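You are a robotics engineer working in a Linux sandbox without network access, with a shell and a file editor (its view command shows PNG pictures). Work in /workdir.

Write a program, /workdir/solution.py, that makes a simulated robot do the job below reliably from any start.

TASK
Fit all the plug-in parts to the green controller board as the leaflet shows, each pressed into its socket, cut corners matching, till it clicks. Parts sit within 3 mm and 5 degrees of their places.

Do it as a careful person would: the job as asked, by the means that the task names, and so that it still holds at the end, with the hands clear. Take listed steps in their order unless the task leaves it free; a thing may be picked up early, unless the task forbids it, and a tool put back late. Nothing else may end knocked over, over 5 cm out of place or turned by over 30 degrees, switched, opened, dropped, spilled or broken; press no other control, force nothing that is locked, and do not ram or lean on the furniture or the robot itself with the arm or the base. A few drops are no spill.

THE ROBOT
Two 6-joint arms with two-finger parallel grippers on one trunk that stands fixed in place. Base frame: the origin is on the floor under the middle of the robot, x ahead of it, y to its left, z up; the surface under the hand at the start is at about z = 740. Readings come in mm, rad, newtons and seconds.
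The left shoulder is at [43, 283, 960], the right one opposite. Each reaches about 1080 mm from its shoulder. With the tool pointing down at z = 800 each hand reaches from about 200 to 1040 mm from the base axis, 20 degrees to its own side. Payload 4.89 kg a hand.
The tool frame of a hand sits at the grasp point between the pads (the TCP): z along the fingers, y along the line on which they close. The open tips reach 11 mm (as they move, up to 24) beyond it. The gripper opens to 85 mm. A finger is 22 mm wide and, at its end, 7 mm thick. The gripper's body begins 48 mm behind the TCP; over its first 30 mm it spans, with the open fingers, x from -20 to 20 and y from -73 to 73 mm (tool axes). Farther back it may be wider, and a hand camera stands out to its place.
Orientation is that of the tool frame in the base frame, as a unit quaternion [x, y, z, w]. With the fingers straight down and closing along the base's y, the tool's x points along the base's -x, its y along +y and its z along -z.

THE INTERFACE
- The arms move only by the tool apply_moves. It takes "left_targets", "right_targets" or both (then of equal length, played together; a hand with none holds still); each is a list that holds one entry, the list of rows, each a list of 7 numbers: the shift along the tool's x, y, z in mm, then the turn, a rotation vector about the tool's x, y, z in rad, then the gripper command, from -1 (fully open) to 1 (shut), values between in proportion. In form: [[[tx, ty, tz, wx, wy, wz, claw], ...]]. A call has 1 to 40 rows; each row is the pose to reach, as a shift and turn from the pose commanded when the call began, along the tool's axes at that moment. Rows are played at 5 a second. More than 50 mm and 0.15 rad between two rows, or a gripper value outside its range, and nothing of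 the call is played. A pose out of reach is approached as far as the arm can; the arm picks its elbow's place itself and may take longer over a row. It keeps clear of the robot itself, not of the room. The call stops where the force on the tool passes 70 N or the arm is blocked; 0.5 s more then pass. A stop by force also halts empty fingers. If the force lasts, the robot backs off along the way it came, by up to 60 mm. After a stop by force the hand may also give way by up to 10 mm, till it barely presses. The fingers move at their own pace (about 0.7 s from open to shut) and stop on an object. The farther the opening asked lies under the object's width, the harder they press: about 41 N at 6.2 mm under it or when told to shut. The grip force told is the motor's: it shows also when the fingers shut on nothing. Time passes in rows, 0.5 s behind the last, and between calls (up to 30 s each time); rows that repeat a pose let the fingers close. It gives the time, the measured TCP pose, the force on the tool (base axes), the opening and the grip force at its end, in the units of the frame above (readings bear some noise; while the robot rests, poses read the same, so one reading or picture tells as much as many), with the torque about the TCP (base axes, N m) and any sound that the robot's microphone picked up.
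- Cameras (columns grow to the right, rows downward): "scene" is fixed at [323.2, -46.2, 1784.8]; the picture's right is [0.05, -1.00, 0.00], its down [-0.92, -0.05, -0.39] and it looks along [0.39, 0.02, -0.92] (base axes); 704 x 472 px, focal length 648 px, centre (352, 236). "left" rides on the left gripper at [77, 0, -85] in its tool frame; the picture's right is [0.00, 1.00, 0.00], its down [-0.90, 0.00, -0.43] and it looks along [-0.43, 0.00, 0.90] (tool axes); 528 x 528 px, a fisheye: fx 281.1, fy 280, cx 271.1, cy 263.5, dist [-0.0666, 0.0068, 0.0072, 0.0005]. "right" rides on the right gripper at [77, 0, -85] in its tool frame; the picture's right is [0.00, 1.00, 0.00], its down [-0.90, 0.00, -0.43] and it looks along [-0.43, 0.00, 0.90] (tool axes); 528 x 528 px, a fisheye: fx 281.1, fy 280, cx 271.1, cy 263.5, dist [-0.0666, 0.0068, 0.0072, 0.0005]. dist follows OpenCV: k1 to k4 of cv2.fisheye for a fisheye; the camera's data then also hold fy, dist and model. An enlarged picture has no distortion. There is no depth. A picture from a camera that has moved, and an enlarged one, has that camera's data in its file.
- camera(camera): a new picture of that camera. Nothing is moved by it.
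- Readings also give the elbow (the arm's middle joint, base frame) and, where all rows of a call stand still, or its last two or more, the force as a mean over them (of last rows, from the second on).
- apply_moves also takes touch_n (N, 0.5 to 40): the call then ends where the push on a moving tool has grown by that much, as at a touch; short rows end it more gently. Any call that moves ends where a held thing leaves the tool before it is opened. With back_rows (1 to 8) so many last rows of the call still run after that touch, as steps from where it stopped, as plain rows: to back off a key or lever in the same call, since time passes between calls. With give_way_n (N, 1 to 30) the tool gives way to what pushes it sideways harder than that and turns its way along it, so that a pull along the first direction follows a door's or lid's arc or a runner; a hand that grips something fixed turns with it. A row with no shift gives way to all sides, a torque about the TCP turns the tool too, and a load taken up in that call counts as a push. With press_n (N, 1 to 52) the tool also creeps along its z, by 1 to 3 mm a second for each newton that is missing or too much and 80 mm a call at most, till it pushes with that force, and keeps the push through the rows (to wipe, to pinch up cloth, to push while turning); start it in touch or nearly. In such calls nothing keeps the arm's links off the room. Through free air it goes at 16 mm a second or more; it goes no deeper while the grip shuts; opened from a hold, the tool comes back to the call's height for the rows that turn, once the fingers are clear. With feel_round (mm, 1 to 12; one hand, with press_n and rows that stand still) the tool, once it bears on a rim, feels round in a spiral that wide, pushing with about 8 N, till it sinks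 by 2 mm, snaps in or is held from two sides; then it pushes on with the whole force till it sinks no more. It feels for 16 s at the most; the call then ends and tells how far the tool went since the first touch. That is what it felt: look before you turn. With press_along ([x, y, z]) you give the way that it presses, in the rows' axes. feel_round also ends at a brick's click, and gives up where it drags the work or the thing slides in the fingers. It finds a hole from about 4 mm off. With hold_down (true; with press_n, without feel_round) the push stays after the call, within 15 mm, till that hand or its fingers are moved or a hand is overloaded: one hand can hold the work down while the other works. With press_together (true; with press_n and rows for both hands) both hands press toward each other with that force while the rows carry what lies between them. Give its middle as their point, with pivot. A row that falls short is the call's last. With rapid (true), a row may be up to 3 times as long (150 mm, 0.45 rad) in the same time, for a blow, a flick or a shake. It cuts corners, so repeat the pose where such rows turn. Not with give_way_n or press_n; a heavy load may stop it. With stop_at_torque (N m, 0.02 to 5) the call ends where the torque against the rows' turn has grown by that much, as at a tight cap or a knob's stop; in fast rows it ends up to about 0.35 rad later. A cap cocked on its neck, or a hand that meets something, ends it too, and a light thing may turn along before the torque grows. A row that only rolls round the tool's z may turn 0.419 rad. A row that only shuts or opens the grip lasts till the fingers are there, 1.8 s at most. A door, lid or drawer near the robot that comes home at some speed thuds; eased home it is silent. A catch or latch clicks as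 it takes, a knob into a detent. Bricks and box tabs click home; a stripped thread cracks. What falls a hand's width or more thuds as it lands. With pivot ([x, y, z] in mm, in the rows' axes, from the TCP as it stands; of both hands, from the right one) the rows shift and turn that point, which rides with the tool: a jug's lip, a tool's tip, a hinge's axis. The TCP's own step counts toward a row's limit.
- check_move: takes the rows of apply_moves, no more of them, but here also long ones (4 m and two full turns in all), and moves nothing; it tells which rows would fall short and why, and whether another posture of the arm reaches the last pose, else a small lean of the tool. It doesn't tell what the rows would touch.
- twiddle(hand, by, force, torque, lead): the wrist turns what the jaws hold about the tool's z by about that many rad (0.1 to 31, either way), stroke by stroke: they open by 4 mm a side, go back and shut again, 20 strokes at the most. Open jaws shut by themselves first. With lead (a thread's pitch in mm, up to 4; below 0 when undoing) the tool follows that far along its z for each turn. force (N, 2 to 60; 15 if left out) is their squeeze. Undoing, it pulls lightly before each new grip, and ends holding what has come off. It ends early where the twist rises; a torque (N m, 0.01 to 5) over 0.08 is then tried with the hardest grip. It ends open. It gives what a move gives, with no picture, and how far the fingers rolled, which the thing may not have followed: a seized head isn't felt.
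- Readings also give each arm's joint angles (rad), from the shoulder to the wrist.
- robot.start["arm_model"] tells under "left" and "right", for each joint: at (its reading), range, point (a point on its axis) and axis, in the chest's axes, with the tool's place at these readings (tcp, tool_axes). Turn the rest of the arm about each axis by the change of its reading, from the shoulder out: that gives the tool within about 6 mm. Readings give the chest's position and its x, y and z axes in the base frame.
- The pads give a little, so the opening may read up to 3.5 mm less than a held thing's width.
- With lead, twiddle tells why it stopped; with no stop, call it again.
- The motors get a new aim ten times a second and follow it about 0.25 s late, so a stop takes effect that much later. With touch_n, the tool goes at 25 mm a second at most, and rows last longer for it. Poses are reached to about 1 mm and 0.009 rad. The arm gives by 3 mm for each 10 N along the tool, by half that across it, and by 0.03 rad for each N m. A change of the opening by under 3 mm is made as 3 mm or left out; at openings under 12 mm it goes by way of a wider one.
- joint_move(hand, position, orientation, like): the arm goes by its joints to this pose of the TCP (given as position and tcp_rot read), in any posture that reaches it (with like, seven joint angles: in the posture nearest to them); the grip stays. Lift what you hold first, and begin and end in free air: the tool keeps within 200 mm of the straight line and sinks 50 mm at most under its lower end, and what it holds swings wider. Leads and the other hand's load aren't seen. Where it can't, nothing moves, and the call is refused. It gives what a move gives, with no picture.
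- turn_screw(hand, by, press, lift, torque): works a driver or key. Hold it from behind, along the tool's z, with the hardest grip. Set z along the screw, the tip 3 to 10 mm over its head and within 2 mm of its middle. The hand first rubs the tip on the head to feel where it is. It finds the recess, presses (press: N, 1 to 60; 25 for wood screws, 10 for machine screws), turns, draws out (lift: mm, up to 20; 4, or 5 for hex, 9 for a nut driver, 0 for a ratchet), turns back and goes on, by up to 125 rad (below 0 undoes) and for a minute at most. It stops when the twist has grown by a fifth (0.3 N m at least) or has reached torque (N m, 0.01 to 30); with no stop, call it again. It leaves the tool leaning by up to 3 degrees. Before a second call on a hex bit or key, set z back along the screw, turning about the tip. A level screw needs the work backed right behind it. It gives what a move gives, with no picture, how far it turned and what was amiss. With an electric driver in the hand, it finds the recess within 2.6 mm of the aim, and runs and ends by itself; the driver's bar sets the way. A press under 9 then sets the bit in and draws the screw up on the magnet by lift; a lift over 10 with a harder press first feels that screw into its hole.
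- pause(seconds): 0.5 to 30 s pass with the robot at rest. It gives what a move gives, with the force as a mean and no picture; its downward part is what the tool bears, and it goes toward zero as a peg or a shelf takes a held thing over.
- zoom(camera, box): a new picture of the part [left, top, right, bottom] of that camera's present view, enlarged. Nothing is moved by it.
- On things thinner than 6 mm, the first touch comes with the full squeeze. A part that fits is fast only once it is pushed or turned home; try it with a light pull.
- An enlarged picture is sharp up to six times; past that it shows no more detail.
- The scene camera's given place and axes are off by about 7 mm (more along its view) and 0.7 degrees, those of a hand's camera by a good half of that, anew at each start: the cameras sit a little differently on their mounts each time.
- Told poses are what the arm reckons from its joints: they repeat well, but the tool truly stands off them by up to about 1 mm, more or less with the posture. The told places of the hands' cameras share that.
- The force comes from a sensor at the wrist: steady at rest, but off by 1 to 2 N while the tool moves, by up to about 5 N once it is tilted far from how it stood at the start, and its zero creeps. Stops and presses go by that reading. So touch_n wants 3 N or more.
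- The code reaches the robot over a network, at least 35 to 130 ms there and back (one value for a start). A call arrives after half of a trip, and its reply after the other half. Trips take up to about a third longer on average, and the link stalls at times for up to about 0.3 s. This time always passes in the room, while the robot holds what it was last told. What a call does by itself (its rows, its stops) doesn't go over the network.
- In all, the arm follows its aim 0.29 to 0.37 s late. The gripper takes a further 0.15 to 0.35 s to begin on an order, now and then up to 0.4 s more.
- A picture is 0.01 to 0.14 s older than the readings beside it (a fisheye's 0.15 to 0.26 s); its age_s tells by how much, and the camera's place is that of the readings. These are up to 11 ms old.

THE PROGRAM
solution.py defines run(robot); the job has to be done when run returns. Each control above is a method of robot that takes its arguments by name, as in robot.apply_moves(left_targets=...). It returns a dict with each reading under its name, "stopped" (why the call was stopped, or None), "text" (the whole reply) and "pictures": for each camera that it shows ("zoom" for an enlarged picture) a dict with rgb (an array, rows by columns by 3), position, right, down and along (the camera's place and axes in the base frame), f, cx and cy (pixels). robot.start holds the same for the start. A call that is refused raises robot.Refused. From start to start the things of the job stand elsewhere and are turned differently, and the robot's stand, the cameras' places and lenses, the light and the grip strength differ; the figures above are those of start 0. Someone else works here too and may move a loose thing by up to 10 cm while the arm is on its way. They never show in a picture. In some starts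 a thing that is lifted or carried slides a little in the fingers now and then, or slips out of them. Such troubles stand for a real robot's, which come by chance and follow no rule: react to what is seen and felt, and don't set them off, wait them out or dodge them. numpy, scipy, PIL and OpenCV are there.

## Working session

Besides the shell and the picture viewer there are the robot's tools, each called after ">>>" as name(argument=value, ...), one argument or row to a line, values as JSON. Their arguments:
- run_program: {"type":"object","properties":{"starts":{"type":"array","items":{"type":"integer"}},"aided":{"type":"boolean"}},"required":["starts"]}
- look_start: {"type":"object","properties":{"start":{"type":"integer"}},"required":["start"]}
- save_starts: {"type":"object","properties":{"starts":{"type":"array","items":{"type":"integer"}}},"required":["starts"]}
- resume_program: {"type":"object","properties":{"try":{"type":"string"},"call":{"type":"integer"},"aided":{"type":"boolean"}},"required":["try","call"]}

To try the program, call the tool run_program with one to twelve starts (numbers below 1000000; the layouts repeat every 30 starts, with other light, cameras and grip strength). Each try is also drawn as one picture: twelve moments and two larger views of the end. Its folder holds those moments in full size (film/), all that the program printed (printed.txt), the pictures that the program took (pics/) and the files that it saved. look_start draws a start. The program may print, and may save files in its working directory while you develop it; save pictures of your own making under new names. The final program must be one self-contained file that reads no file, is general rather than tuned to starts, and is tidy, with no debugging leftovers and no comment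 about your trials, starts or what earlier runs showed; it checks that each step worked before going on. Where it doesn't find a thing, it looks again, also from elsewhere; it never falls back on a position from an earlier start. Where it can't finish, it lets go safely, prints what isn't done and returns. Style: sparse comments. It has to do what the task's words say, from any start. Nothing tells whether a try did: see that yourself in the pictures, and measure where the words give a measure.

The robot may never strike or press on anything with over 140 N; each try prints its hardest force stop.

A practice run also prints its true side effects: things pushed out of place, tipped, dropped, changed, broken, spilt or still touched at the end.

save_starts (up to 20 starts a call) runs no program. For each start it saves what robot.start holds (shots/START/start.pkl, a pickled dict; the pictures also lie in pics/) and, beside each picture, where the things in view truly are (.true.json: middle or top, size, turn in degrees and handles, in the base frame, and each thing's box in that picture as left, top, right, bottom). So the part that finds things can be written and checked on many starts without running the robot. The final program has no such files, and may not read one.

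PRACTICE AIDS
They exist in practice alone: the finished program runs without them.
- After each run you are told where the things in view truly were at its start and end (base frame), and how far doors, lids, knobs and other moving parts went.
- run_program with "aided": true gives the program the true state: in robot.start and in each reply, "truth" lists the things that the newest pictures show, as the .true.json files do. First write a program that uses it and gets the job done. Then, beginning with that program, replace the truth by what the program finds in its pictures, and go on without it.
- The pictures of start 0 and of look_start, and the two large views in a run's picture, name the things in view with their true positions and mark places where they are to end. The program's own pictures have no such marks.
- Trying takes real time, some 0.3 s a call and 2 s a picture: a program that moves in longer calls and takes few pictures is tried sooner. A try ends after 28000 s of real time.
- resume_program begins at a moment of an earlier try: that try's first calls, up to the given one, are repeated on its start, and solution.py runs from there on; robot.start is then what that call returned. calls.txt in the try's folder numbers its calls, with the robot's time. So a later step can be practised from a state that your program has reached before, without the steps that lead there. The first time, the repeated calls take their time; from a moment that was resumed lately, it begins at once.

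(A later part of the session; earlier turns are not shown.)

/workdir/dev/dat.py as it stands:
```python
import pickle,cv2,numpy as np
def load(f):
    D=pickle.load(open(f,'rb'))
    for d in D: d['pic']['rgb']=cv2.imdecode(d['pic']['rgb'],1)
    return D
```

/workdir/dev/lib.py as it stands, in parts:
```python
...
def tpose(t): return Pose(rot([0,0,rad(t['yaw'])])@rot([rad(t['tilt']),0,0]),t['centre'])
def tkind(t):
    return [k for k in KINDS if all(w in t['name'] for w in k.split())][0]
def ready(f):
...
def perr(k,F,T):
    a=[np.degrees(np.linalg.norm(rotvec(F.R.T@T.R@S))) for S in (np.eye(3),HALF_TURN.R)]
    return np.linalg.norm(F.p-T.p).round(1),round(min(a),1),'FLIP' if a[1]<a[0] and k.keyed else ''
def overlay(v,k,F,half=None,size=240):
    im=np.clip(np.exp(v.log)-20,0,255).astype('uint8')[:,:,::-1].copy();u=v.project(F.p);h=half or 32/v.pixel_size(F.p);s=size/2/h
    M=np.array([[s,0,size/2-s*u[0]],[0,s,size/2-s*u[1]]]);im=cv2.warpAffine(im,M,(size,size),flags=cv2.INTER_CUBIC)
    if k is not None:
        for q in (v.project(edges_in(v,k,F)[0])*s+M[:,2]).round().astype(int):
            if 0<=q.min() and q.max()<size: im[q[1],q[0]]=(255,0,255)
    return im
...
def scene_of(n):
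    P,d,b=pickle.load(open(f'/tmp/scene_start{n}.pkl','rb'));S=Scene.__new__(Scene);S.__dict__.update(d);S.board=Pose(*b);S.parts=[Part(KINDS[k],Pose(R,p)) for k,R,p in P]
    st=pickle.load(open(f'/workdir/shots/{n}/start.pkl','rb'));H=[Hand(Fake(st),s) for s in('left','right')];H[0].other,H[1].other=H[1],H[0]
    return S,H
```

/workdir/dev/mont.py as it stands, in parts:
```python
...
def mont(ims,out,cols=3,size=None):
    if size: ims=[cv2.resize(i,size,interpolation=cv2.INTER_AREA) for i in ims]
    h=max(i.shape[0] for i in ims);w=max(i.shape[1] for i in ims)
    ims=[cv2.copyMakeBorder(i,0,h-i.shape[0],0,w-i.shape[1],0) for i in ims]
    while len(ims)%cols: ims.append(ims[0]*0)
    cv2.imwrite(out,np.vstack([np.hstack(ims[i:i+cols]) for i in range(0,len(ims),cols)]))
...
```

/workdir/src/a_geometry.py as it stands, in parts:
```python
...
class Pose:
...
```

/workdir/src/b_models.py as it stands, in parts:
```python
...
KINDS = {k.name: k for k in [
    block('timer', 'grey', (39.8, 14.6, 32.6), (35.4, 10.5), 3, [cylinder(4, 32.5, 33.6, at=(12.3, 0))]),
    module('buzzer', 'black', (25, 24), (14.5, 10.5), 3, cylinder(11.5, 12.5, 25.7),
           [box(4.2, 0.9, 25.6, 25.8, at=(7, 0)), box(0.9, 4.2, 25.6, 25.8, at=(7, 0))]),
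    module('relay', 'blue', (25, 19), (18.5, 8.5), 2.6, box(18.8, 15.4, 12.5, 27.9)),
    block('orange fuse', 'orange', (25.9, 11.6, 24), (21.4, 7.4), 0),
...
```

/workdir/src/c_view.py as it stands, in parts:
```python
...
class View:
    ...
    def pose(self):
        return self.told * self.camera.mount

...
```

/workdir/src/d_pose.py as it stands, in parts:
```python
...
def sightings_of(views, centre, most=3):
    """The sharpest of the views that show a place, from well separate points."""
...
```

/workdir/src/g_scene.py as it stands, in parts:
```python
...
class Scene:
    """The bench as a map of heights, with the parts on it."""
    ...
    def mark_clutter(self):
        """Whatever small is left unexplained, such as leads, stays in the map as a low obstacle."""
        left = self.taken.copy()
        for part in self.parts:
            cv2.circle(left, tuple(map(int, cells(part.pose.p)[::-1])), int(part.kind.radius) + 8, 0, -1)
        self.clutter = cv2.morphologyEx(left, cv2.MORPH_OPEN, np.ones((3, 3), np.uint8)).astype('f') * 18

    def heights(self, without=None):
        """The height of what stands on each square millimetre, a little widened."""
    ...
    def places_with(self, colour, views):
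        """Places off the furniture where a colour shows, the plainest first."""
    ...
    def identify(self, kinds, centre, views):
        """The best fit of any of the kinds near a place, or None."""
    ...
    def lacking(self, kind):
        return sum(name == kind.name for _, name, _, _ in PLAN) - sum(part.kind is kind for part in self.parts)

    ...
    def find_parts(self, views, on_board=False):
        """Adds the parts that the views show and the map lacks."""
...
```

```bash
cd /workdir; cat src/g_scene.py src/h_plan.py src/i_job.py
```

```text
CORNER, CELLS = np.array([100, -900]), (1200, 1800)
POCKET_WIDTHS = {-1: ((27, 19, 19), (30, 19, 27), (19, 23, 27)), 1: ((19, 44, 19), (19, 19, 27), (30, 27, 34))}
TRAY, POCKET, WALL = 6.5, 12.0, 3000.0


def cells(points):
    index = np.rint(points[..., :2] - CORNER).astype(int)
    return index[..., 0].clip(0, CELLS[0] - 1), index[..., 1].clip(0, CELLS[1] - 1)


def paint(image, points, value):
    cv2.fillConvexPoly(image, cv2.convexHull(np.stack(cells(points)[::-1], 1).astype(np.int32)), value)


def widen(image, by):
    return cv2.dilate(image, np.ones((2 * by + 1,) * 2, np.uint8))


def ground_grid(z, step):
    x, y = np.meshgrid(np.arange(0, CELLS[0], step) + CORNER[0], np.arange(0, CELLS[1], step) + CORNER[1], indexing='ij')
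    return np.stack(np.broadcast_arrays(x, y, z), -1).astype('f')


def colour_cast(views):
    """How far a camera's colours are off, judged by the table."""
    seen = np.vstack([chroma(view.log[::8, ::8]).reshape(-1, 3) for view in views])[:, :2]
    return np.median(seen[seen[:, 1] - seen[:, 0] > 0.25], 0) - (-0.30, 0.19)


def bare_table(views, z):
    """Where any view shows the table's own colour."""
    grid = ground_grid(z, 2)
    bare = np.zeros(grid.shape[:2], bool)
    for view in views:
        colours = chroma(view.log) - [*view.camera.cast, 0]
        blue = likeness(colours, 'table') > 0.5
        if blue.sum() > 2000:
            blue &= colours[..., 2] > np.median(colours[blue, 2]) - 0.7
            bare |= (view.sample(grid, blue.astype('f')) > 0.7) & view.frames(grid)
    labels, _ = ndimage.label(bare)
    bare &= np.bincount(labels.ravel())[labels] > 300
    return cv2.resize(bare.astype(np.uint8), CELLS[::-1], interpolation=cv2.INTER_NEAREST)


class Part:
    def __init__(self, kind, pose):
        self.kind, self.pose = kind, pose
        self.socket = None
        self.views, self.examined_by = [], None
        self.key_known = not kind.keyed
        self.failures = 0

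    @property
    def upright(self):
        return self.pose.R[2, 2] > np.cos(rad(14))


class Scene:
    """The bench as a map of heights, with the parts on it."""

    def __init__(self, views, board):
        self.board, self.table = board, board.p[2] - RIM_HEIGHT
        self.parts, self.false_finds = [], []
        self.bare = bare_table(views, self.table)
        rows, columns = np.flatnonzero(self.bare.sum(1) > 100), np.flatnonzero(self.bare.sum(0) > 150)
        self.front, self.back, self.right = rows[0], rows[-1], columns[0]
        self.taken = 1 - self.bare
        self.taken[:self.front + 8] = self.taken[self.back - 5:] = self.taken[:, :self.right + 8] = 0
        paint(self.taken, board(box(284, 160, 0, 0)), 0)
        self.low = np.zeros(CELLS, 'f')
        for side in (-1, 1):
            self.add_tray(side)
        self.add_board()
        self.tall = self.furniture()
        self.clutter = np.zeros(CELLS, 'f')

    def add_tray(self, side):
        around, best = self.board * level([side * 250, 0, 0]), (0.5, None)
        for turn in rad(np.arange(-40, 40, 1.0)):
            frame = around * level([0, 0, 0], turn)
            image = self.taken[cells(plane_grid(frame, 200, 200, 2))].astype('f')
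            pattern = np.pad(np.ones((79, 74), 'f'), 4, constant_values=-1) / (79 * 74)
            _, score, _, (j, i) = cv2.minMaxLoc(cv2.matchTemplate(image, pattern, cv2.TM_CCORR))
            best = max(best, (score, frame * level([2 * i - 114, 2 * j - 119, 0])), key=lambda b: b[0])
        tray = best[1]
        if tray is not None:
            paint(self.taken, tray(box(170, 160, 0, 0)), 0)
            paint(self.low, tray(box(158, 148, 0, 0)), TRAY)
            for y, widths in zip((48, 0, -48), POCKET_WIDTHS[side]):
                for x, width in zip((-50, 0, 50), widths):
                    paint(self.low, tray(box(width, 18, 0, 0, (x, y))), POCKET)

    def add_board(self):
        paint(self.low, self.board(box(276, 151, 0, 0)), RIM_HEIGHT - 2)
        paint(self.low, self.board(box(242, 151, 0, 0)), RIM_HEIGHT - 6)
        paint(self.low, self.board(box(26, 12, 0, 0, (-74, -48))), RIM_HEIGHT + 8)
        for _, name, x, y in PLAN:
            paint(self.low, self.board(stack((KINDS[name].rim, 0), at=(x, y))), RIM_HEIGHT)

    def furniture(self):
        """Walls, the leaflet that leans back, and whatever else is large: a low box with a card behind it."""
        large = cv2.morphologyEx(self.taken, cv2.MORPH_OPEN, np.ones((47, 47), np.uint8))
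        large = self.taken & widen(large, 12)
        self.taken[widen(large, 4) > 0] = 0
        behind = cells(self.board(np.array([0, 260.0, 0])))
        labels, _ = ndimage.label(large[:behind[0] + 30])
        leaflet = (labels == max(labels[behind], 0.5)).any(0)
        depth = np.cumsum(np.maximum.accumulate(large, 0), 0, dtype='f')
        tall = np.where(leaflet, 8 + 1.9 * depth, np.maximum(100, 1.9 * depth - 150)).clip(0, 290) * large
        tall = tall.astype('f')
        tall[:-25, ~leaflet] = np.maximum(tall[:-25], tall[25:].clip(0, 100))[:, ~leaflet]
        tall[self.back - 50:] = tall[:, :self.right] = WALL
        return tall

    def mark_clutter(self):
        """Whatever small is left unexplained, such as leads, stays in the map as a low obstacle."""
        left = self.taken.copy()
        for part in self.parts:
            cv2.circle(left, tuple(map(int, cells(part.pose.p)[::-1])), int(part.kind.radius) + 8, 0, -1)
        self.clutter = cv2.morphologyEx(left, cv2.MORPH_OPEN, np.ones((3, 3), np.uint8)).astype('f') * 18

    def heights(self, without=None):
        """The height of what stands on each square millimetre, a little widened."""
        height = np.maximum(np.maximum(self.low, self.clutter), widen(self.tall, 5)) + np.float32(self.table)
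        for part in self.parts:
            if part is not without:
                points = part.pose(part.kind.skin)
                np.maximum.at(height, cells(points), points[:, 2])
        return widen(height, 2)

    def floors(self, centre):
        """The heights at which the lowest point of a part may lie round a place."""
        i, j = cells(centre)
        near = self.low[max(i - 28, 0):i + 28, max(j - 28, 0):j + 28]
        highest = near.max() + (25 if near.max() > POCKET and any(p.socket for p in self.parts) else 0)
        return self.table + np.linspace(near.min(), highest, int(np.ceil((highest - near.min()) / 4.5)) + 1)

    def places_with(self, colour, views):
        """Places off the furniture where a colour shows, the plainest first."""
        grid = ground_grid(self.table + 11 + self.low[::3, ::3], 3)
        total, count = np.zeros((2, *grid.shape[:2]), 'f')
        for view in views:
            framed = view.frames(grid)
            total += view.sample(grid, likeness(chroma(view.log) - [*view.camera.cast, 0], colour)) * framed
            count += framed
        share = total / np.maximum(count, 1) * (widen(self.tall, 4)[::3, ::3] == 0)
        share[:self.front // 3] = 0
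        if colour in ('grey', 'black', 'green'):
            share[widen(self.low, 7)[::3, ::3] > (POCKET if colour == 'green' else 0)] = 0
        share = cv2.GaussianBlur(share, (0, 0), 1.6)
        peaks = (share > 0.22) & (share == widen(share, 5))
        return list(grid[peaks][np.argsort(-share[peaks])])

    def places_on_fixtures(self):
        """A raster over the trays and the board, where colour alone doesn't give a part away."""
        grid = ground_grid(self.table + 11 + self.low[::20, ::20], 20)
        return list(grid[widen(self.low, 12)[::20, ::20] > 0])

    def vacant(self, point, room=12):
        return all(np.linalg.norm((point - part.pose.p)[:2]) > room for part in self.parts)

    def identify(self, kinds, centre, views):
        """The best fit of any of the kinds near a place, or None."""
        for _ in range(2):
            sightings = sightings_of(views, centre)
            if not sightings:
                return None
            fit = max((best_fit(kind, sightings, self.floors(centre), False) for kind in kinds), key=lambda f: f.score)
            if np.abs(fit.pose.p - centre)[:2].max() < 10 or fit.quality < 0.3:
                break
            centre = fit.pose.p
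        return fit

    def lacking(self, kind):
        return sum(name == kind.name for _, name, _, _ in PLAN) - sum(part.kind is kind for part in self.parts)

    def adopt(self, fits, least):
        for fit in sorted(filter(None, fits), key=lambda f: -f.quality):
            doubted = any(kind is fit.kind and np.linalg.norm(place - fit.pose.p) < 10 for kind, place in self.false_finds)
            if fit.quality > least + 0.3 * doubted and self.lacking(fit.kind) and self.vacant(fit.pose.p):
                self.parts.append(Part(fit.kind, fit.pose))

    def find_parts(self, views, on_board=False):
        """Adds the parts that the views show and the map lacks."""
        fits = []
        for colours in ('blue',), ('red',), ('orange',), ('yellow',), ('green',), ('grey', 'white'), ('black',):
            kinds = [kind for kind in KINDS.values() if kind.colour in colours]
            if any(map(self.lacking, kinds)):
                for place in self.places_with(colours[0], views)[:24]:
                    if self.vacant(place, 14) and (on_board or self.low[cells(place)] <= POCKET):
                        fits.append(self.identify(kinds, place, views))
                self.adopt(fits, 0.8)
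        kinds = [kind for kind in KINDS.values() if self.lacking(kind) and kind.colour in ('grey', 'white', 'black', 'green')]
        rough = []
        for place in self.places_on_fixtures() if kinds else ():
            if self.vacant(place, 8) and (on_board or self.low[cells(place)] <= POCKET):
                sightings = sightings_of(views, place, 2)
                rough += [(*guesses(kind, sightings, self.floors(place)[::2], True, 1)[0], kind) for kind in kinds if sightings]
        rough.sort(key=lambda r: -r[0])
        for kind in kinds:
            places = [pose.p for _, pose, which in rough if which is kind and self.vacant(pose.p)]
            fits += [self.identify([kind], place, views) for place in places[:5]]
        self.adopt(fits, 0.5)


PARK = {'left': Pose(DOWN, (330, 470, 1090)), 'right': Pose(DOWN, (300, -330, 1090))}
STEEPEST = rad(58)
LINK_RADII = np.array([62, 66, 74, 62, 58, 58, 62, 80])
BALL = unit(np.array([(x, y, z) for x in (-1, 0, 1) for y in (-1, 0, 1) for z in (-1, 0, 1) if x or y or z], float))


def surface(vertices, step):
    points = []
    for a, b, c in vertices[ConvexHull(vertices).simplices]:
        n = int(max(np.linalg.norm(a - b), np.linalg.norm(b - c), np.linalg.norm(c - a)) / step) + 1
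        points += [a + ((b - a) * i + (c - a) * j) / n for i in range(n + 1) for j in range(n + 1 - i)]
    points = np.array(points)
    return np.vstack([vertices, points[np.unique((points / step).round(), axis=0, return_index=True)[1]]])


@cache
def gripper_points(opening):
    """Points on the gripper at a whole-numbered opening, and the room that each needs below it."""
    points = np.vstack([surface(solid, 4 if solid[:, 2].max() > 0 else 11) for solid in gripper(opening)]).astype('f')
    return points, np.where(points[:, 2] > tip_reach(opening) - 39, 1.5, 7).astype('f')


@cache
def chords(kind, axis):
    """Points across one of a part's axes, and where the part begins and ends along that axis at each."""
    along = np.eye(3)[axis]
    points = plane_grid(Pose(swing(EZ, along), np.zeros(3)), 21, 21, 0.75).reshape(-1, 3)
    begin, end = np.full(len(points), np.inf), np.full(len(points), -np.inf)
    for planes in kind.hulls:
        rate = np.where(np.abs(planes[:, axis]) < 1e-4, 1e-9, planes[:, axis])
        t = -(points @ planes[:, :3].T + planes[:, 3]) / rate
        enter, leave = t[:, rate < 0].max(1), t[:, rate > 0].min(1)
        begin = np.where(enter < leave, np.minimum(begin, enter), begin)
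        end = np.where(enter < leave, np.maximum(end, leave), end)
    hit = begin < end
    return points[hit], begin[hit], end[hit]


class Grasp:
    """The tool's pose in a part's frame, the width that the fingers close on, and how firm that hold is."""

    def __init__(self, R, tip, width, span, firmness):
        self.pose = Pose(R, tip - R[:, 2] * tip_reach(width))
        self.width, self.span, self.firmness = width, span, firmness


@cache
def grasps(kind, axis, turn, side):
    """The holds that close along an axis and come from turn degrees round it; side puts the camera left or right."""
    points, begin, end = chords(kind, axis)
    closing = np.eye(3)[axis]
    approach = rot(closing * rad(turn)) @ (EY if axis == 2 else -EZ)
    across = np.cross(closing, approach)
    R = np.c_[across * side, closing * side, approach]
    found = []
    for shift in np.arange(-12, 13, 3.0):
        for depth in np.arange(-9, 15, 1.5):
            inset = np.minimum(11 - np.abs(points @ across - shift), depth - points @ approach)
            sure, maybe = inset > 1.2, inset > -1.2
            if sure.sum() < 30:
                continue
            low, high = begin[sure].min(), end[sure].max()
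            if high - low < end[maybe].max() - begin[maybe].min() - 0.3:
                continue
            small, large = sorted((points[sure & (begin < low + 0.2)], points[sure & (end > high - 0.2)]), key=len)
            if len(large) < 12 or np.linalg.norm(small.mean(0) - large.mean(0)) > 3.5:
                continue
            narrow, wide = np.sqrt(12 * np.linalg.eigvalsh(np.cov(large.T))[1:].clip(0))
            firmness = min(wide, 14) + min(narrow, 8) + min(sure.sum() / 70, 5) - np.abs(shift) / 6 - 5 * (len(small) < 25)
            tip = across * shift + approach * depth + closing * (low + high) / 2
            if wide > 6:
                found.append(Grasp(R, tip, high - low, 2 * np.abs(kind.corners[:, axis] - tip[axis]).max(), firmness))
    return sorted(found, key=lambda g: -g.firmness)


def fitting_grasp(kind, side):
    """From above, across the part's depth, just clear of the socket or of the part's own little board."""
    width = np.ptp(kind.solids[-1][1][:, 1])
    return Grasp(np.c_[-EX * side, EY * side, -EZ], EZ * (kind.shoulder + 2.5), width, width + 1, 20)


def way_out(pose):
    """As nearly upward as the tool can go without a finger meeting what is between them."""
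    return unit(EZ - pose.R[:, 1] * pose.R[2, 1])


def leaning(R):
    return angle(R[:, 2], -EZ)


class Room:
    """Answers where a hand has room, with one of the parts, if any, taken out of the map."""

    def __init__(self, scene, without=None):
        self.scene, self.height = scene, scene.heights(without)
        self.roomy = widen(self.height, 8) + 8

    def admits(self, pose, opening, height=None, load=None):
        points, room = gripper_points(round(opening))
        if load is not None:
            points, room = np.vstack([points, load]), np.r_[room, np.zeros(len(load))]
        points = pose(points)
        return bool((points[:, 2] - room > (self.height if height is None else height)[cells(points)]).all())

    def arm_clear(self, hand, poses):
        fine, roll, links = hand.posture(poses)
        points = links[:, :, None] + LINK_RADII[:, None, None] * BALL
        parked = PARK[hand.other.side]
        others = np.vstack([hand.other.posture([parked])[2][0], parked(np.outer([0, -100], EZ))])
        ours = np.vstack([links.reshape(-1, 3), *(q(np.outer([0, -100], EZ)) for q in poses)])
        return bool(fine.all() and (np.abs(np.diff(roll)) < 1).all() and (points[..., 2] > self.height[cells(points)]).all()
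                    and np.linalg.norm(ours[:, None] - others, axis=2).min() > 175)

    def hover(self, pose, opening, load=None, least=30):
        """The lowest pose above a pose from which the hand may travel, or None."""
        for rise in range(least, 200, 10):
            above = pose.moved(way_out(pose) * min(rise, 25) + EZ * max(rise - 25, 0))
            if self.admits(above, opening, self.roomy, load):
                return above
        return None

    def route(self, hand, start, goal, opening, load=None):
        """Corners of a free way between two poses, or None."""
        if not self.arm_clear(hand, [goal]):
            return None
        for pull in 0, 0.5, 1:
            for rise in 0, 40, 100, 180, 280:
                top = max(start.p[2], goal.p[2]) if pull or rise else 0
                top = min(top + rise, max(top, 1090))
                a, b = (q.moved(EZ * max(top - q.p[2], 0)) for q in (start, goal))
                middle = (a.p + b.p) / 2
                middle[:2] += pull * (np.array([500, 0.4 * hand.base[1]]) - middle[:2])
                corners = [a, Pose(a.R, middle), Pose(b.R, middle), b, goal] if pull else [a, b, goal]
                corners = [q for p, q in zip([start] + corners, corners) if np.abs(p.p - q.p).max() + np.abs(p.R - q.R).max() > 1e-6]
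                poses = [q for p, n in zip([start] + corners, corners) for q in hand.between(p, n, 16)]
                if not poses or (self.arm_clear(hand, poses) and all(self.admits(q, opening, self.roomy - 3, load) for q in poses)):
                    return corners
        return None

    def vantage(self, hand, start, point, direction, distance):
        """A route to a pose from which the hand's camera sees a point from a direction, or None."""
        yaw = yaw_and_tilt(start.R)[0]
        for farther in 1, 1.35, 1.9:
            for turn in rad([0, 45, -45, 90, -90, 135, -135, 180]):
                R = attitude(yaw + turn)
                sight = R @ unit(EZ - 0.06 * EX)
                R = rot(unit(np.cross(sight, -direction)) * max(angle(sight, -direction) - rad(20), 0)) @ R
                goal = Pose(R, point + direction * distance * farther - R @ LENS)
                if leaning(R) < STEEPEST and self.admits(goal, hand.opening, self.roomy):
                    corners = self.route(hand, start, goal, hand.opening)
                    if corners is not None:
                        return corners
        return None

    def spots(self, near):
        """Free places on the table to stand a part on, those nearest to a point first."""
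        scene = self.scene
        free = (self.height[::4, ::4] < scene.table + 1) & (widen(scene.tall, 110)[::4, ::4] == 0)
        free[:(scene.front + 50) // 4] = False
        room = ndimage.distance_transform_edt(free) * 4
        places = ground_grid(scene.table, 4).astype(float)
        cost = np.linalg.norm(places - near, axis=2) + 5 * (55 - room).clip(0)
        cost[(room < 28) | (np.abs(places[..., 1] - scene.board.p[1]) > 380)] = np.inf
        while np.isfinite(cost.min()):
            spot = places.reshape(-1, 3)[cost.argmin()]
            cost[np.linalg.norm(places - spot, axis=2) < 40] = np.inf
            yield spot

    def landing(self, hand, start, kind, grasp, up, near, tries=8):
        """Where the part held by a grasp can be put down with its direction up on top: (part's pose, hover, route)."""
        raised = rotations([up], 24)
        raised = sorted(raised, key=lambda R: -np.trace(start.R.T @ R @ grasp.pose.R))
        load = grasp.pose.inv()(kind.corners)
        for _, spot in zip(range(tries), self.spots(near)):
            for R in raised:
                rest = Pose(R, spot - EZ * (kind.corners @ R[2]).min())
                tool = rest * grasp.pose
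                if self.arm_clear(hand, [tool]) and self.admits(tool.moved(EZ * 0.5), grasp.span + 10):
                    above = self.hover(tool, grasp.span + 10, load, 20)
                    corners = above and self.route(hand, start, above, grasp.width, load)
                    if corners is not None:
                        return rest, above, corners
        return None


class Plan:
    """How a hand takes a part; up is the part's direction that is to end on top, or None if it goes to its socket."""

    def __init__(self, hand, part, grasp, opening, up, tilt):
        self.hand, self.part, self.grasp, self.opening, self.up, self.tilt = hand, part, grasp, opening, up, tilt

    @property
    def tool(self):
        return Pose(self.tilt @ self.part.pose.R, self.part.pose.p) * self.grasp.pose


def clears_table(kind, grasp, up):
    points, room = gripper_points(round(grasp.span + 10))
    return (grasp.pose(points) @ up - room).min() > (kind.corners @ up).min() + 0.7


def holds(room, part, ups, levelled):
    """Plans without a hand for taking a part and putting it down with one of the ups on top, the best first."""
    kind, found = part.kind, []
    for axis in range(3):
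        closing = part.pose.R[:, axis]
        slope = abs(closing[2])
        if slope > 0.65 or (levelled and slope < 0.1):
            continue
        tilt = swing(closing, unit(closing * [1, 1, 1 - levelled]))
        for turn, side in ((turn, side) for turn in np.arange(0, 360, 7.5) for side in (1, -1)):
            approach = rot(np.eye(3)[axis] * rad(turn)) @ (EY if axis == 2 else -EZ)
            lean = angle(tilt @ part.pose.R @ approach, -EZ)
            up = min(ups, key=lambda u: angle(approach, -u) + 3 * abs(u[axis]))
            if lean > STEEPEST or angle(approach, -up) > STEEPEST or abs(up[axis]) > 0.2:
                continue
            plans = (Plan(None, part, grasp, grasp.span + gap + 20 * levelled * slope, up, tilt)
                     for grasp in grasps(kind, axis, turn, side) for gap in (10, 5))
            for plan in plans:
                if (room.admits(plan.tool, plan.opening) and room.admits(plan.tool, plan.grasp.width + 3)
                        and clears_table(kind, plan.grasp, up)):
                    tight = plan.opening < plan.grasp.span + 6
                    found.append((plan.grasp.firmness - 3 * tight - 8 * max(lean, angle(approach, -up)), plan))
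                    break
    return [(worth, plan) for worth, plan in sorted(found, key=lambda f: -f[0])]


class Mishap(Exception):
    """A step went wrong; the part has to be looked at anew."""


class Job:
    def __init__(self, robot):
        self.robot = robot
        self.hands = left, right = Hand(robot, 'left'), Hand(robot, 'right')
        left.other, right.other = right, left
        self.active = None
        self.scene = None
```

```bash
cd /workdir; cat dev/lib.py; echo -----; cat dev/x_survey.py; echo -----; cat dev/t5.py; echo -----; cat dev/t6.py; echo ----; cat dev/build.py; cat dev/mont.py; ls runs; ls /tmp/*.pkl
```

```text
import glob,pickle,sys,time
sys.path.insert(0,'/workdir/dev')
for f in sorted(glob.glob('/workdir/src/*.py')): exec(compile(open(f).read(),f,'exec'))
from mont import mont
from dat import load
np.set_printoptions(precision=2,suppress=True,linewidth=170)
class Fake:
    def __init__(s,start): s.start=start
def views_of(D,H):
    for d in D:
        d['v']=View(d['pic'],H[d['side']].camera,[planes_of(Pose(d['R'],d['p'])(s)) for s in fingers(d.get('w',85))])
def dataset(f):
    D=load(f);st=D[0].get('start') or pickle.load(open('/workdir/shots/%s/start.pkl'%f.split('start')[-1].split('/')[0],'rb'))
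    H={s:Hand(Fake(st),s) for s in('left','right')};views_of(D,H);return D,H
def tpose(t): return Pose(rot([0,0,rad(t['yaw'])])@rot([rad(t['tilt']),0,0]),t['centre'])
def tkind(t):
    return [k for k in KINDS if all(w in t['name'] for w in k.split())][0]
def ready(f):
    D,H=dataset(f'/workdir/runs/{f}/data.pkl')
    for s,h in H.items():
        V=[d['v'] for d in D if d['tag']=='board' and d['side']==s]
        sc,b=match_board(V[0],level([620,0,767.5],-np.pi/2),200,[0],2.0)
        h.board,ok=calibrate(h.camera,V,b,.3)
        if not ok: print('cal bad',f,s)
        c=np.vstack([chroma(v.log[::6,::6]).reshape(-1,3) for v in [d['v'] for d in D if d['tag']=='survey' and d['side']==s]])
        k=(c[:,1]-c[:,0]>.3)&(c[:,1]>0);h.camera.cast=np.median(c[k,:2],0)-[-.30,.19]
    T=D[0].get('all') or D[0]['start']['truth']
    return D,H,T
def perr(k,F,T):
    a=[np.degrees(np.linalg.norm(rotvec(F.R.T@T.R@S))) for S in (np.eye(3),HALF_TURN.R)]
    return np.linalg.norm(F.p-T.p).round(1),round(min(a),1),'FLIP' if a[1]<a[0] and k.keyed else ''
def overlay(v,k,F,half=None,size=240):
    im=np.clip(np.exp(v.log)-20,0,255).astype('uint8')[:,:,::-1].copy();u=v.project(F.p);h=half or 32/v.pixel_size(F.p);s=size/2/h
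    M=np.array([[s,0,size/2-s*u[0]],[0,s,size/2-s*u[1]]]);im=cv2.warpAffine(im,M,(size,size),flags=cv2.INTER_CUBIC)
    if k is not None:
        for q in (v.project(edges_in(v,k,F)[0])*s+M[:,2]).round().astype(int):
            if 0<=q.min() and q.max()<size: im[q[1],q[0]]=(255,0,255)
    return im
import os,hashlib
_h=hashlib.md5(open('/workdir/src/b_models.py','rb').read()).hexdigest()[:6];_f=f'/tmp/sights_{_h}.pkl'
if not os.path.exists(_f): pickle.dump({n:sights(k) for n,k in KINDS.items()},open(_f,'wb'))
_S=pickle.load(open(_f,'rb'));sights=lambda k:_S[k.name]
def scene_of(n):
    P,d,b=pickle.load(open(f'/tmp/scene_start{n}.pkl','rb'));S=Scene.__new__(Scene);S.__dict__.update(d);S.board=Pose(*b);S.parts=[Part(KINDS[k],Pose(R,p)) for k,R,p in P]
    st=pickle.load(open(f'/workdir/shots/{n}/start.pkl','rb'));H=[Hand(Fake(st),s) for s in('left','right')];H[0].other,H[1].other=H[1],H[0]
    return S,H
-----

import pickle
DATA=[]
class Tap:
    def __init__(s,r): s.r=r;s.start=r.start
    def __getattr__(s,n):
        def f(**kw):
            r=getattr(s.r,n)(**kw)
            if n=='zoom': s.pic=r['pictures']['zoom']
            return r
        return f
def run(robot):
    robot=Tap(robot)
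    def shot(h,P,r,tag):
        v=h.view(np.array(P,float),r);DATA.append(dict(tag=tag,side=h.side,p=h.pose.p,R=h.pose.R,w=h.width,pic=dict(robot.pic,rgb=cv2.imencode('.png',robot.pic['rgb'])[1])));return v
    H=[Hand(robot,s) for s in('left','right')]
    PARK={'left':(330,470,1090),'right':(300,-330,1090)}
    try:
        for h in H: h.go(Pose(DOWN,PARK[h.side]))
        B=None
        for h,sg in zip(H,(1,-1)):
            for i,(x,tx) in enumerate(((510,470),(610,650),(720,830))):
                for y,ty in list(zip((80,250,400) if sg>0 else (-80,-210,-330),(80*sg,260*sg,440*sg)))[::1 if i==1 else -1]:
                    s=h.go(Pose(DOWN,(x,y,1080)),rest=2)
                    if s or np.linalg.norm(h.pose.p-(x,y,1080))>2: print('short',s,x,y,h.pose.p)
                    shot(h,(tx,ty,740),190,'survey')
                    if abs(ty)==440 and i!=1: shot(h,(tx-30,ty+120*sg,740),330,'wide')
                    if i==1 and ty==80:
                        v=shot(h,(600,0,740),300,'wide');B=match_board(v,level([600,0,767.5]),200,rad(np.arange(0,360,3)),2.0)[1].p
            for yaw,lean,dist in [(0,10,300),(80,-12,290),(-80,25,290),(0,-15,290)]:
                R=rot(EZ*rad(yaw))@rot(-EY*rad(lean))@DOWN
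                g=Pose(R,B-R@(LENS+rot(-EY*rad(10))@EZ*dist));s=h.go(g,rest=2)
                if s or np.linalg.norm(h.pose.p-g.p)>2: print('short',s,yaw,lean,h.pose.p,g.p)
                shot(h,B,150,'board')
            h.go(Pose(DOWN,PARK[h.side]))
        DATA[0]['start']={k:v for k,v in robot.start.items() if k!='pictures'}
        DATA[0]['start']['pictures']={k:dict(v,rgb=np.zeros((528,1))) for k,v in robot.start['pictures'].items()}
    finally: pickle.dump(DATA,open('data.pkl','wb'))
-----
from lib import *
for f in sys.argv[1:]:
    D,H,T=ready(f);t0=time.time()
    b=Pose(H['left'].board.R,(H['left'].board.p+H['right'].board.p)/2)
    S=Scene([d['v'] for d in D if d['tag'] in('survey','wide')],b);S.log=[];t1=time.time()
    S.find_parts([d['v'] for d in D if d['tag'] in('survey','board')]);S.mark_clutter()
    print(f,'t %.1f %.1f'%(t1-t0,time.time()-t1),len(S.parts),'lack',[k.name for k in KINDS.values() if S.lacking(k)],'minq',sorted((round(p.fit.quality,2),p.kind.name) for p in S.parts)[:2])
    for t in T:
        k=KINDS[tkind(t)];P=[p for p in S.parts if p.kind is k and np.linalg.norm(p.pose.p-t['centre'])<12]
        if not P: print('  MISS',t)
        elif perr(k,P[0].pose,tpose(t))[1]>8 or perr(k,P[0].pose,tpose(t))[0]>4: print('  off',k.name,t['centre'],t['tilt'],*perr(k,P[0].pose,tpose(t)),round(P[0].fit.quality,2))
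    print('  best false',sorted([(float(q),float(e),n,p.tolist()) for c,L in S.log for n,p,q,e in L if not any(P.kind.name==n and np.linalg.norm(P.pose.p-p)<10 for P in S.parts)])[-2:])
    h=S.heights()-740;im=cv2.applyColorMap((np.log1p(h.clip(0,400)/3)*52).astype('uint8'),cv2.COLORMAP_TURBO)[::-1,::-1]
    cv2.imwrite(f'../pics/h_{f[4:]}.png',im[130:1080,100:1700])
    pickle.dump(([(p.kind.name,p.pose.R,p.pose.p) for p in S.parts],{k:v for k,v in S.__dict__.items() if k not in('parts','log','board')},(b.R,b.p)),open(f'/tmp/scene_{f[4:]}.pkl','wb'))
-----
from lib import *
for n in sys.argv[1:]:
    S,H=scene_of(n)
    for label,name,x,y in PLAN:
        P=[p for p in S.parts if p.kind.name==name]
        if not P: continue
        p=P[0];t0=time.time();room=Room(S,p);res=None
        hs=H if p.pose.p[1]>0 else H[::-1]
        for mode,ups,lev in(('stand',[EZ],0),('shift',p.kind.rests[:4],0),('level',p.kind.rests[:4],1)):
            L=holds(room,p,ups,lev);t1=time.time()
            for h in hs:
                for k,(w,pl) in enumerate(L):
                    load=pl.grasp.pose.inv()(p.kind.corners);ab=room.hover(pl.tool,pl.opening,load)
                    if ab is None or not room.arm_clear(h,[pl.tool,ab]) or room.route(h,PARK[h.side],ab,pl.opening) is None: continue
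                    ld=room.landing(h,ab,p.kind,pl.grasp,pl.up,(p.pose.p+S.board.p)/2)
                    if ld: res=(mode,h.side,len(L),k,'w %.0f f %.0f width %.1f gap %.0f'%(w,pl.grasp.firmness,pl.grasp.width,pl.opening-pl.grasp.span),'lean %d cam%s'%(np.degrees(leaning(pl.tool.R)),'dn' if pl.tool.R[2,0]<0 else 'up'),ld[0].p[:2].round(),len(ld[2]));break
                if res: break
            if res: break
        if n==sys.argv[1] or not res or res[0]!='stand' or res[1]!=hs[0].side or time.time()-t0>8: print(n,'%-16s'%name,p.pose.p.round(),res,'%.1f %.1f'%(t1-t0,time.time()-t1),flush=True)
        S.parts.remove(p)
----
import glob,sys
extra=sys.argv[1:]
open('/workdir/solution.py','w').write(''.join(open(f).read() for f in sorted(glob.glob('/workdir/src/*.py'))+extra))
import sys,cv2,numpy as np,glob
def mont(ims,out,cols=3,size=None):
    if size: ims=[cv2.resize(i,size,interpolation=cv2.INTER_AREA) for i in ims]
    h=max(i.shape[0] for i in ims);w=max(i.shape[1] for i in ims)
    ims=[cv2.copyMakeBorder(i,0,h-i.shape[0],0,w-i.shape[1],0) for i in ims]
    while len(ims)%cols: ims.append(ims[0]*0)
    cv2.imwrite(out,np.vstack([np.hstack(ims[i:i+cols]) for i in range(0,len(ims),cols)]))
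if __name__=='__main__':
    cols=int(sys.argv[1]);sz=int(sys.argv[2])
    fs=sum([sorted(glob.glob(a)) for a in sys.argv[3:]],[])
    ims=[cv2.imread(f) for f in fs]
    if sz: ims=[cv2.resize(i,(sz,int(sz*i.shape[0]/i.shape[1])),interpolation=cv2.INTER_AREA) for i in ims]
    for i,f in zip(ims,fs): cv2.putText(i,f.split('/')[-1][:-4],(3,14),0,.45,(0,255,255),1)
    mont(ims,'/workdir/pics/m.png',cols)
002_start1
003_start0
004_start0
005_start0
006_start0
007_start0
008_start0
008_start3
008_start6
008_start7
009_start0
010_start0
011_start3
012_start0
012_start1
012_start2
012_start4
012_start5
012_start7
012_start8
012_start9
/tmp/scene_start0.pkl
/tmp/scene_start1.pkl
/tmp/scene_start2.pkl
/tmp/scene_start3.pkl
/tmp/scene_start4.pkl
/tmp/scene_start5.pkl
/tmp/scene_start7.pkl
/tmp/scene_start8.pkl
/tmp/scene_start9.pkl
/tmp/sights_281568.pkl
```

View /workdir/start0/pics/000_scene.png

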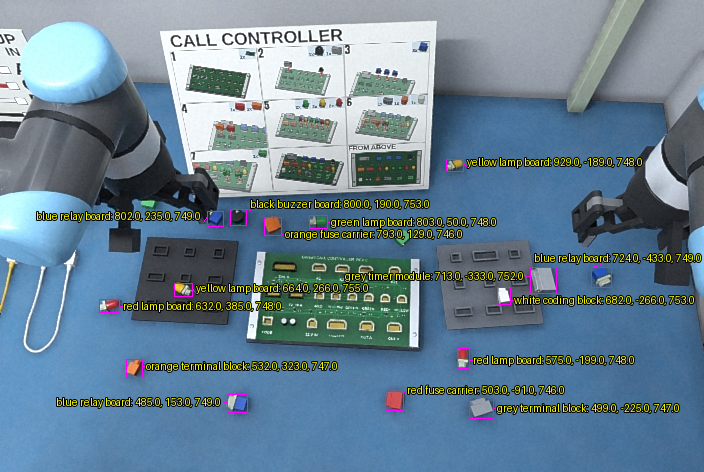

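```bash
cd /workdir/dev; cat > t5.py <<'EOF'
from lib import *
for f in sys.argv[1:]:
    D,H,T=ready(f);t0=time.time()
    b=Pose(H['left'].board.R,(H['left'].board.p+H['right'].board.p)/2)
    S=Scene([d['v'] for d in D if d['tag'] in('survey','wide')],b);t1=time.time()
    S.find_parts([d['v'] for d in D if d['tag'] in('survey','board')]);S.mark_clutter()
    print(f,'t %.1f %.1f'%(t1-t0,time.time()-t1),len(S.parts),'lack',[k.name for k in KINDS.values() if S.lacking(k)],flush=True)
    for t in T:
        k=KINDS[tkind(t)];P=[p for p in S.parts if p.kind is k and np.linalg.norm(p.pose.p-t['centre'])<12]
        if not P: print('  MISS',t)
        elif perr(k,P[0].pose,tpose(t))[1]>8 or perr(k,P[0].pose,tpose(t))[0]>4: print('  off',k.name,t['centre'],t['tilt'],*perr(k,P[0].pose,tpose(t)))
    h=S.heights()-740;im=cv2.applyColorMap((np.log1p(h.clip(0,400)/3)*52).astype('uint8'),cv2.COLORMAP_TURBO)[::-1,::-1]
    cv2.imwrite(f'../pics/h_{f[4:]}.png',im[130:1080,100:1700])
    pickle.dump(([(p.kind.name,p.pose.R,p.pose.p) for p in S.parts],{k:v for k,v in S.__dict__.items() if k not in('parts','log','board')},(b.R,b.p)),open(f'/tmp/scene_{f[4:]}.pkl','wb'))
EOF
export OMP_NUM_THREADS=1 OPENBLAS_NUM_THREADS=1
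(python3 t5.py 012_start0 012_start1 012_start2 012_start4 011_start3 > /tmp/a.txt 2>&1 &) ; python3 t5.py 012_start5 012_start7 012_start8 012_start9 > /tmp/b.txt 2>&1; sleep 45; cat /tmp/a.txt /tmp/b.txt
```

```text
012_start0 t 2.2 47.2 18 lack []
012_start1 t 2.1 54.2 18 lack []
  off timer [524.0, -354.0, 753.0] 88 3.1 15.5 
012_start2 t 2.0 50.8 18 lack []
  off green lamp [776.0, -261.0, 748.0] 96 2.8 112.3 
  off yellow lamp [775.0, 315.0, 748.0] 96 3.3 113.0 
012_start4 t 1.9 60.0 18 lack []
012_start5 t 2.1 43.3 18 lack []
012_start7 t 2.1 54.6 18 lack []
  off yellow lamp [725.0, 198.0, 750.0] 106 1.5 24.9 
012_start8 t 2.0 74.0 18 lack []
  MISS {'name': 'grey timer module', 'centre': [803.0, -83.0, 747.0], 'size': [40.0, 15.0, 33.0], 'yaw': 68.0, 'tilt': 90, 'foot_top_z': [740.0, 755.0]}
  off relay [605.0, 199.0, 753.0] 100 1.6 18.9 
  off red lamp [678.0, 322.0, 748.0] 96 2.4 113.0 
  off yellow lamp [753.0, -230.0, 748.0] 96 2.5 113.0 
  off yellow lamp [785.0, 298.0, 748.0] 96 2.4 113.1 
012_start9 t 2.0 25.1 18 lack []
```

```bash
cd /workdir/dev; export OMP_NUM_THREADS=1 OPENBLAS_NUM_THREADS=1; cat > t7.py <<'EOF'
from lib import *
D,H,T=ready('012_start8');S,_=scene_of(8)
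V=[d['v'] for d in D if d['tag'] in('survey','board')]
k=KINDS['timer'];p=[p for p in S.parts if p.kind is k][0];print(p.pose.p)
ims=[]
for c in (p.pose.p,np.array([803,-83,747.])):
    f=S.identify([k],c,V);print(f.pose.p,f.quality,f.edge_share,f.colour_share)
    for s in sightings_of(V,c): ims.append(overlay(s.view,k,f.pose,size=300))
print([q.round() for q in S.places_with('grey',V)][:30])
mont(ims,'../pics/m.png',3)
EOF
python3 t7.py
```

```text
[714.11  90.6  745.43]
[714.05  90.6  745.55] 0.7640925619070096 0.5177676477783775 0.4926498282572641
[801.97 -82.42 747.26] 0.763260120930088 0.5886900185551823 0.34914020474981144
[array([802., -84., 751.], dtype=float32), array([ 538., -216.,  751.], dtype=float32), array([1009., -561.,  751.], dtype=float32), array([709., 660., 751.], dtype=float32), array([709., 615., 751.], dtype=float32), array([712., 561., 751.], dtype=float32), array([709., 417., 751.], dtype=float32), array([ 511., -150.,  751.], dtype=float32), array([712., 519., 751.], dtype=float32), array([709., 462., 751.], dtype=float32), array([1015., -351.,  751.], dtype=float32), array([ 295., -483.,  751.], dtype=float32), array([ 295., -600.,  751.], dtype=float32), array([1009., -444.,  751.], dtype=float32), array([877., 453., 751.], dtype=float32), array([625., 414., 751.], dtype=float32), array([1009.,  465.,  751.], dtype=float32), array([580., 462., 751.], dtype=float32), array([ 913., -381.,  751.], dtype=float32), array([607., 462., 751.], dtype=float32), array([577., 414., 751.], dtype=float32), array([ 886., -555.,  751.], dtype=float32), array([655., 459., 751.], dtype=float32), array([1012., -630.,  751.], dtype=float32), array([ 955., -342.,  751.], dtype=float32), array([898., 105., 751.], dtype=float32), array([961., 294., 751.], dtype=float32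), array([1015.,  111.,  751.], dtype=float32), array([982., 108., 751.], dtype=float32), array([ 664., -630.,  751.], dtype=float32)]
```

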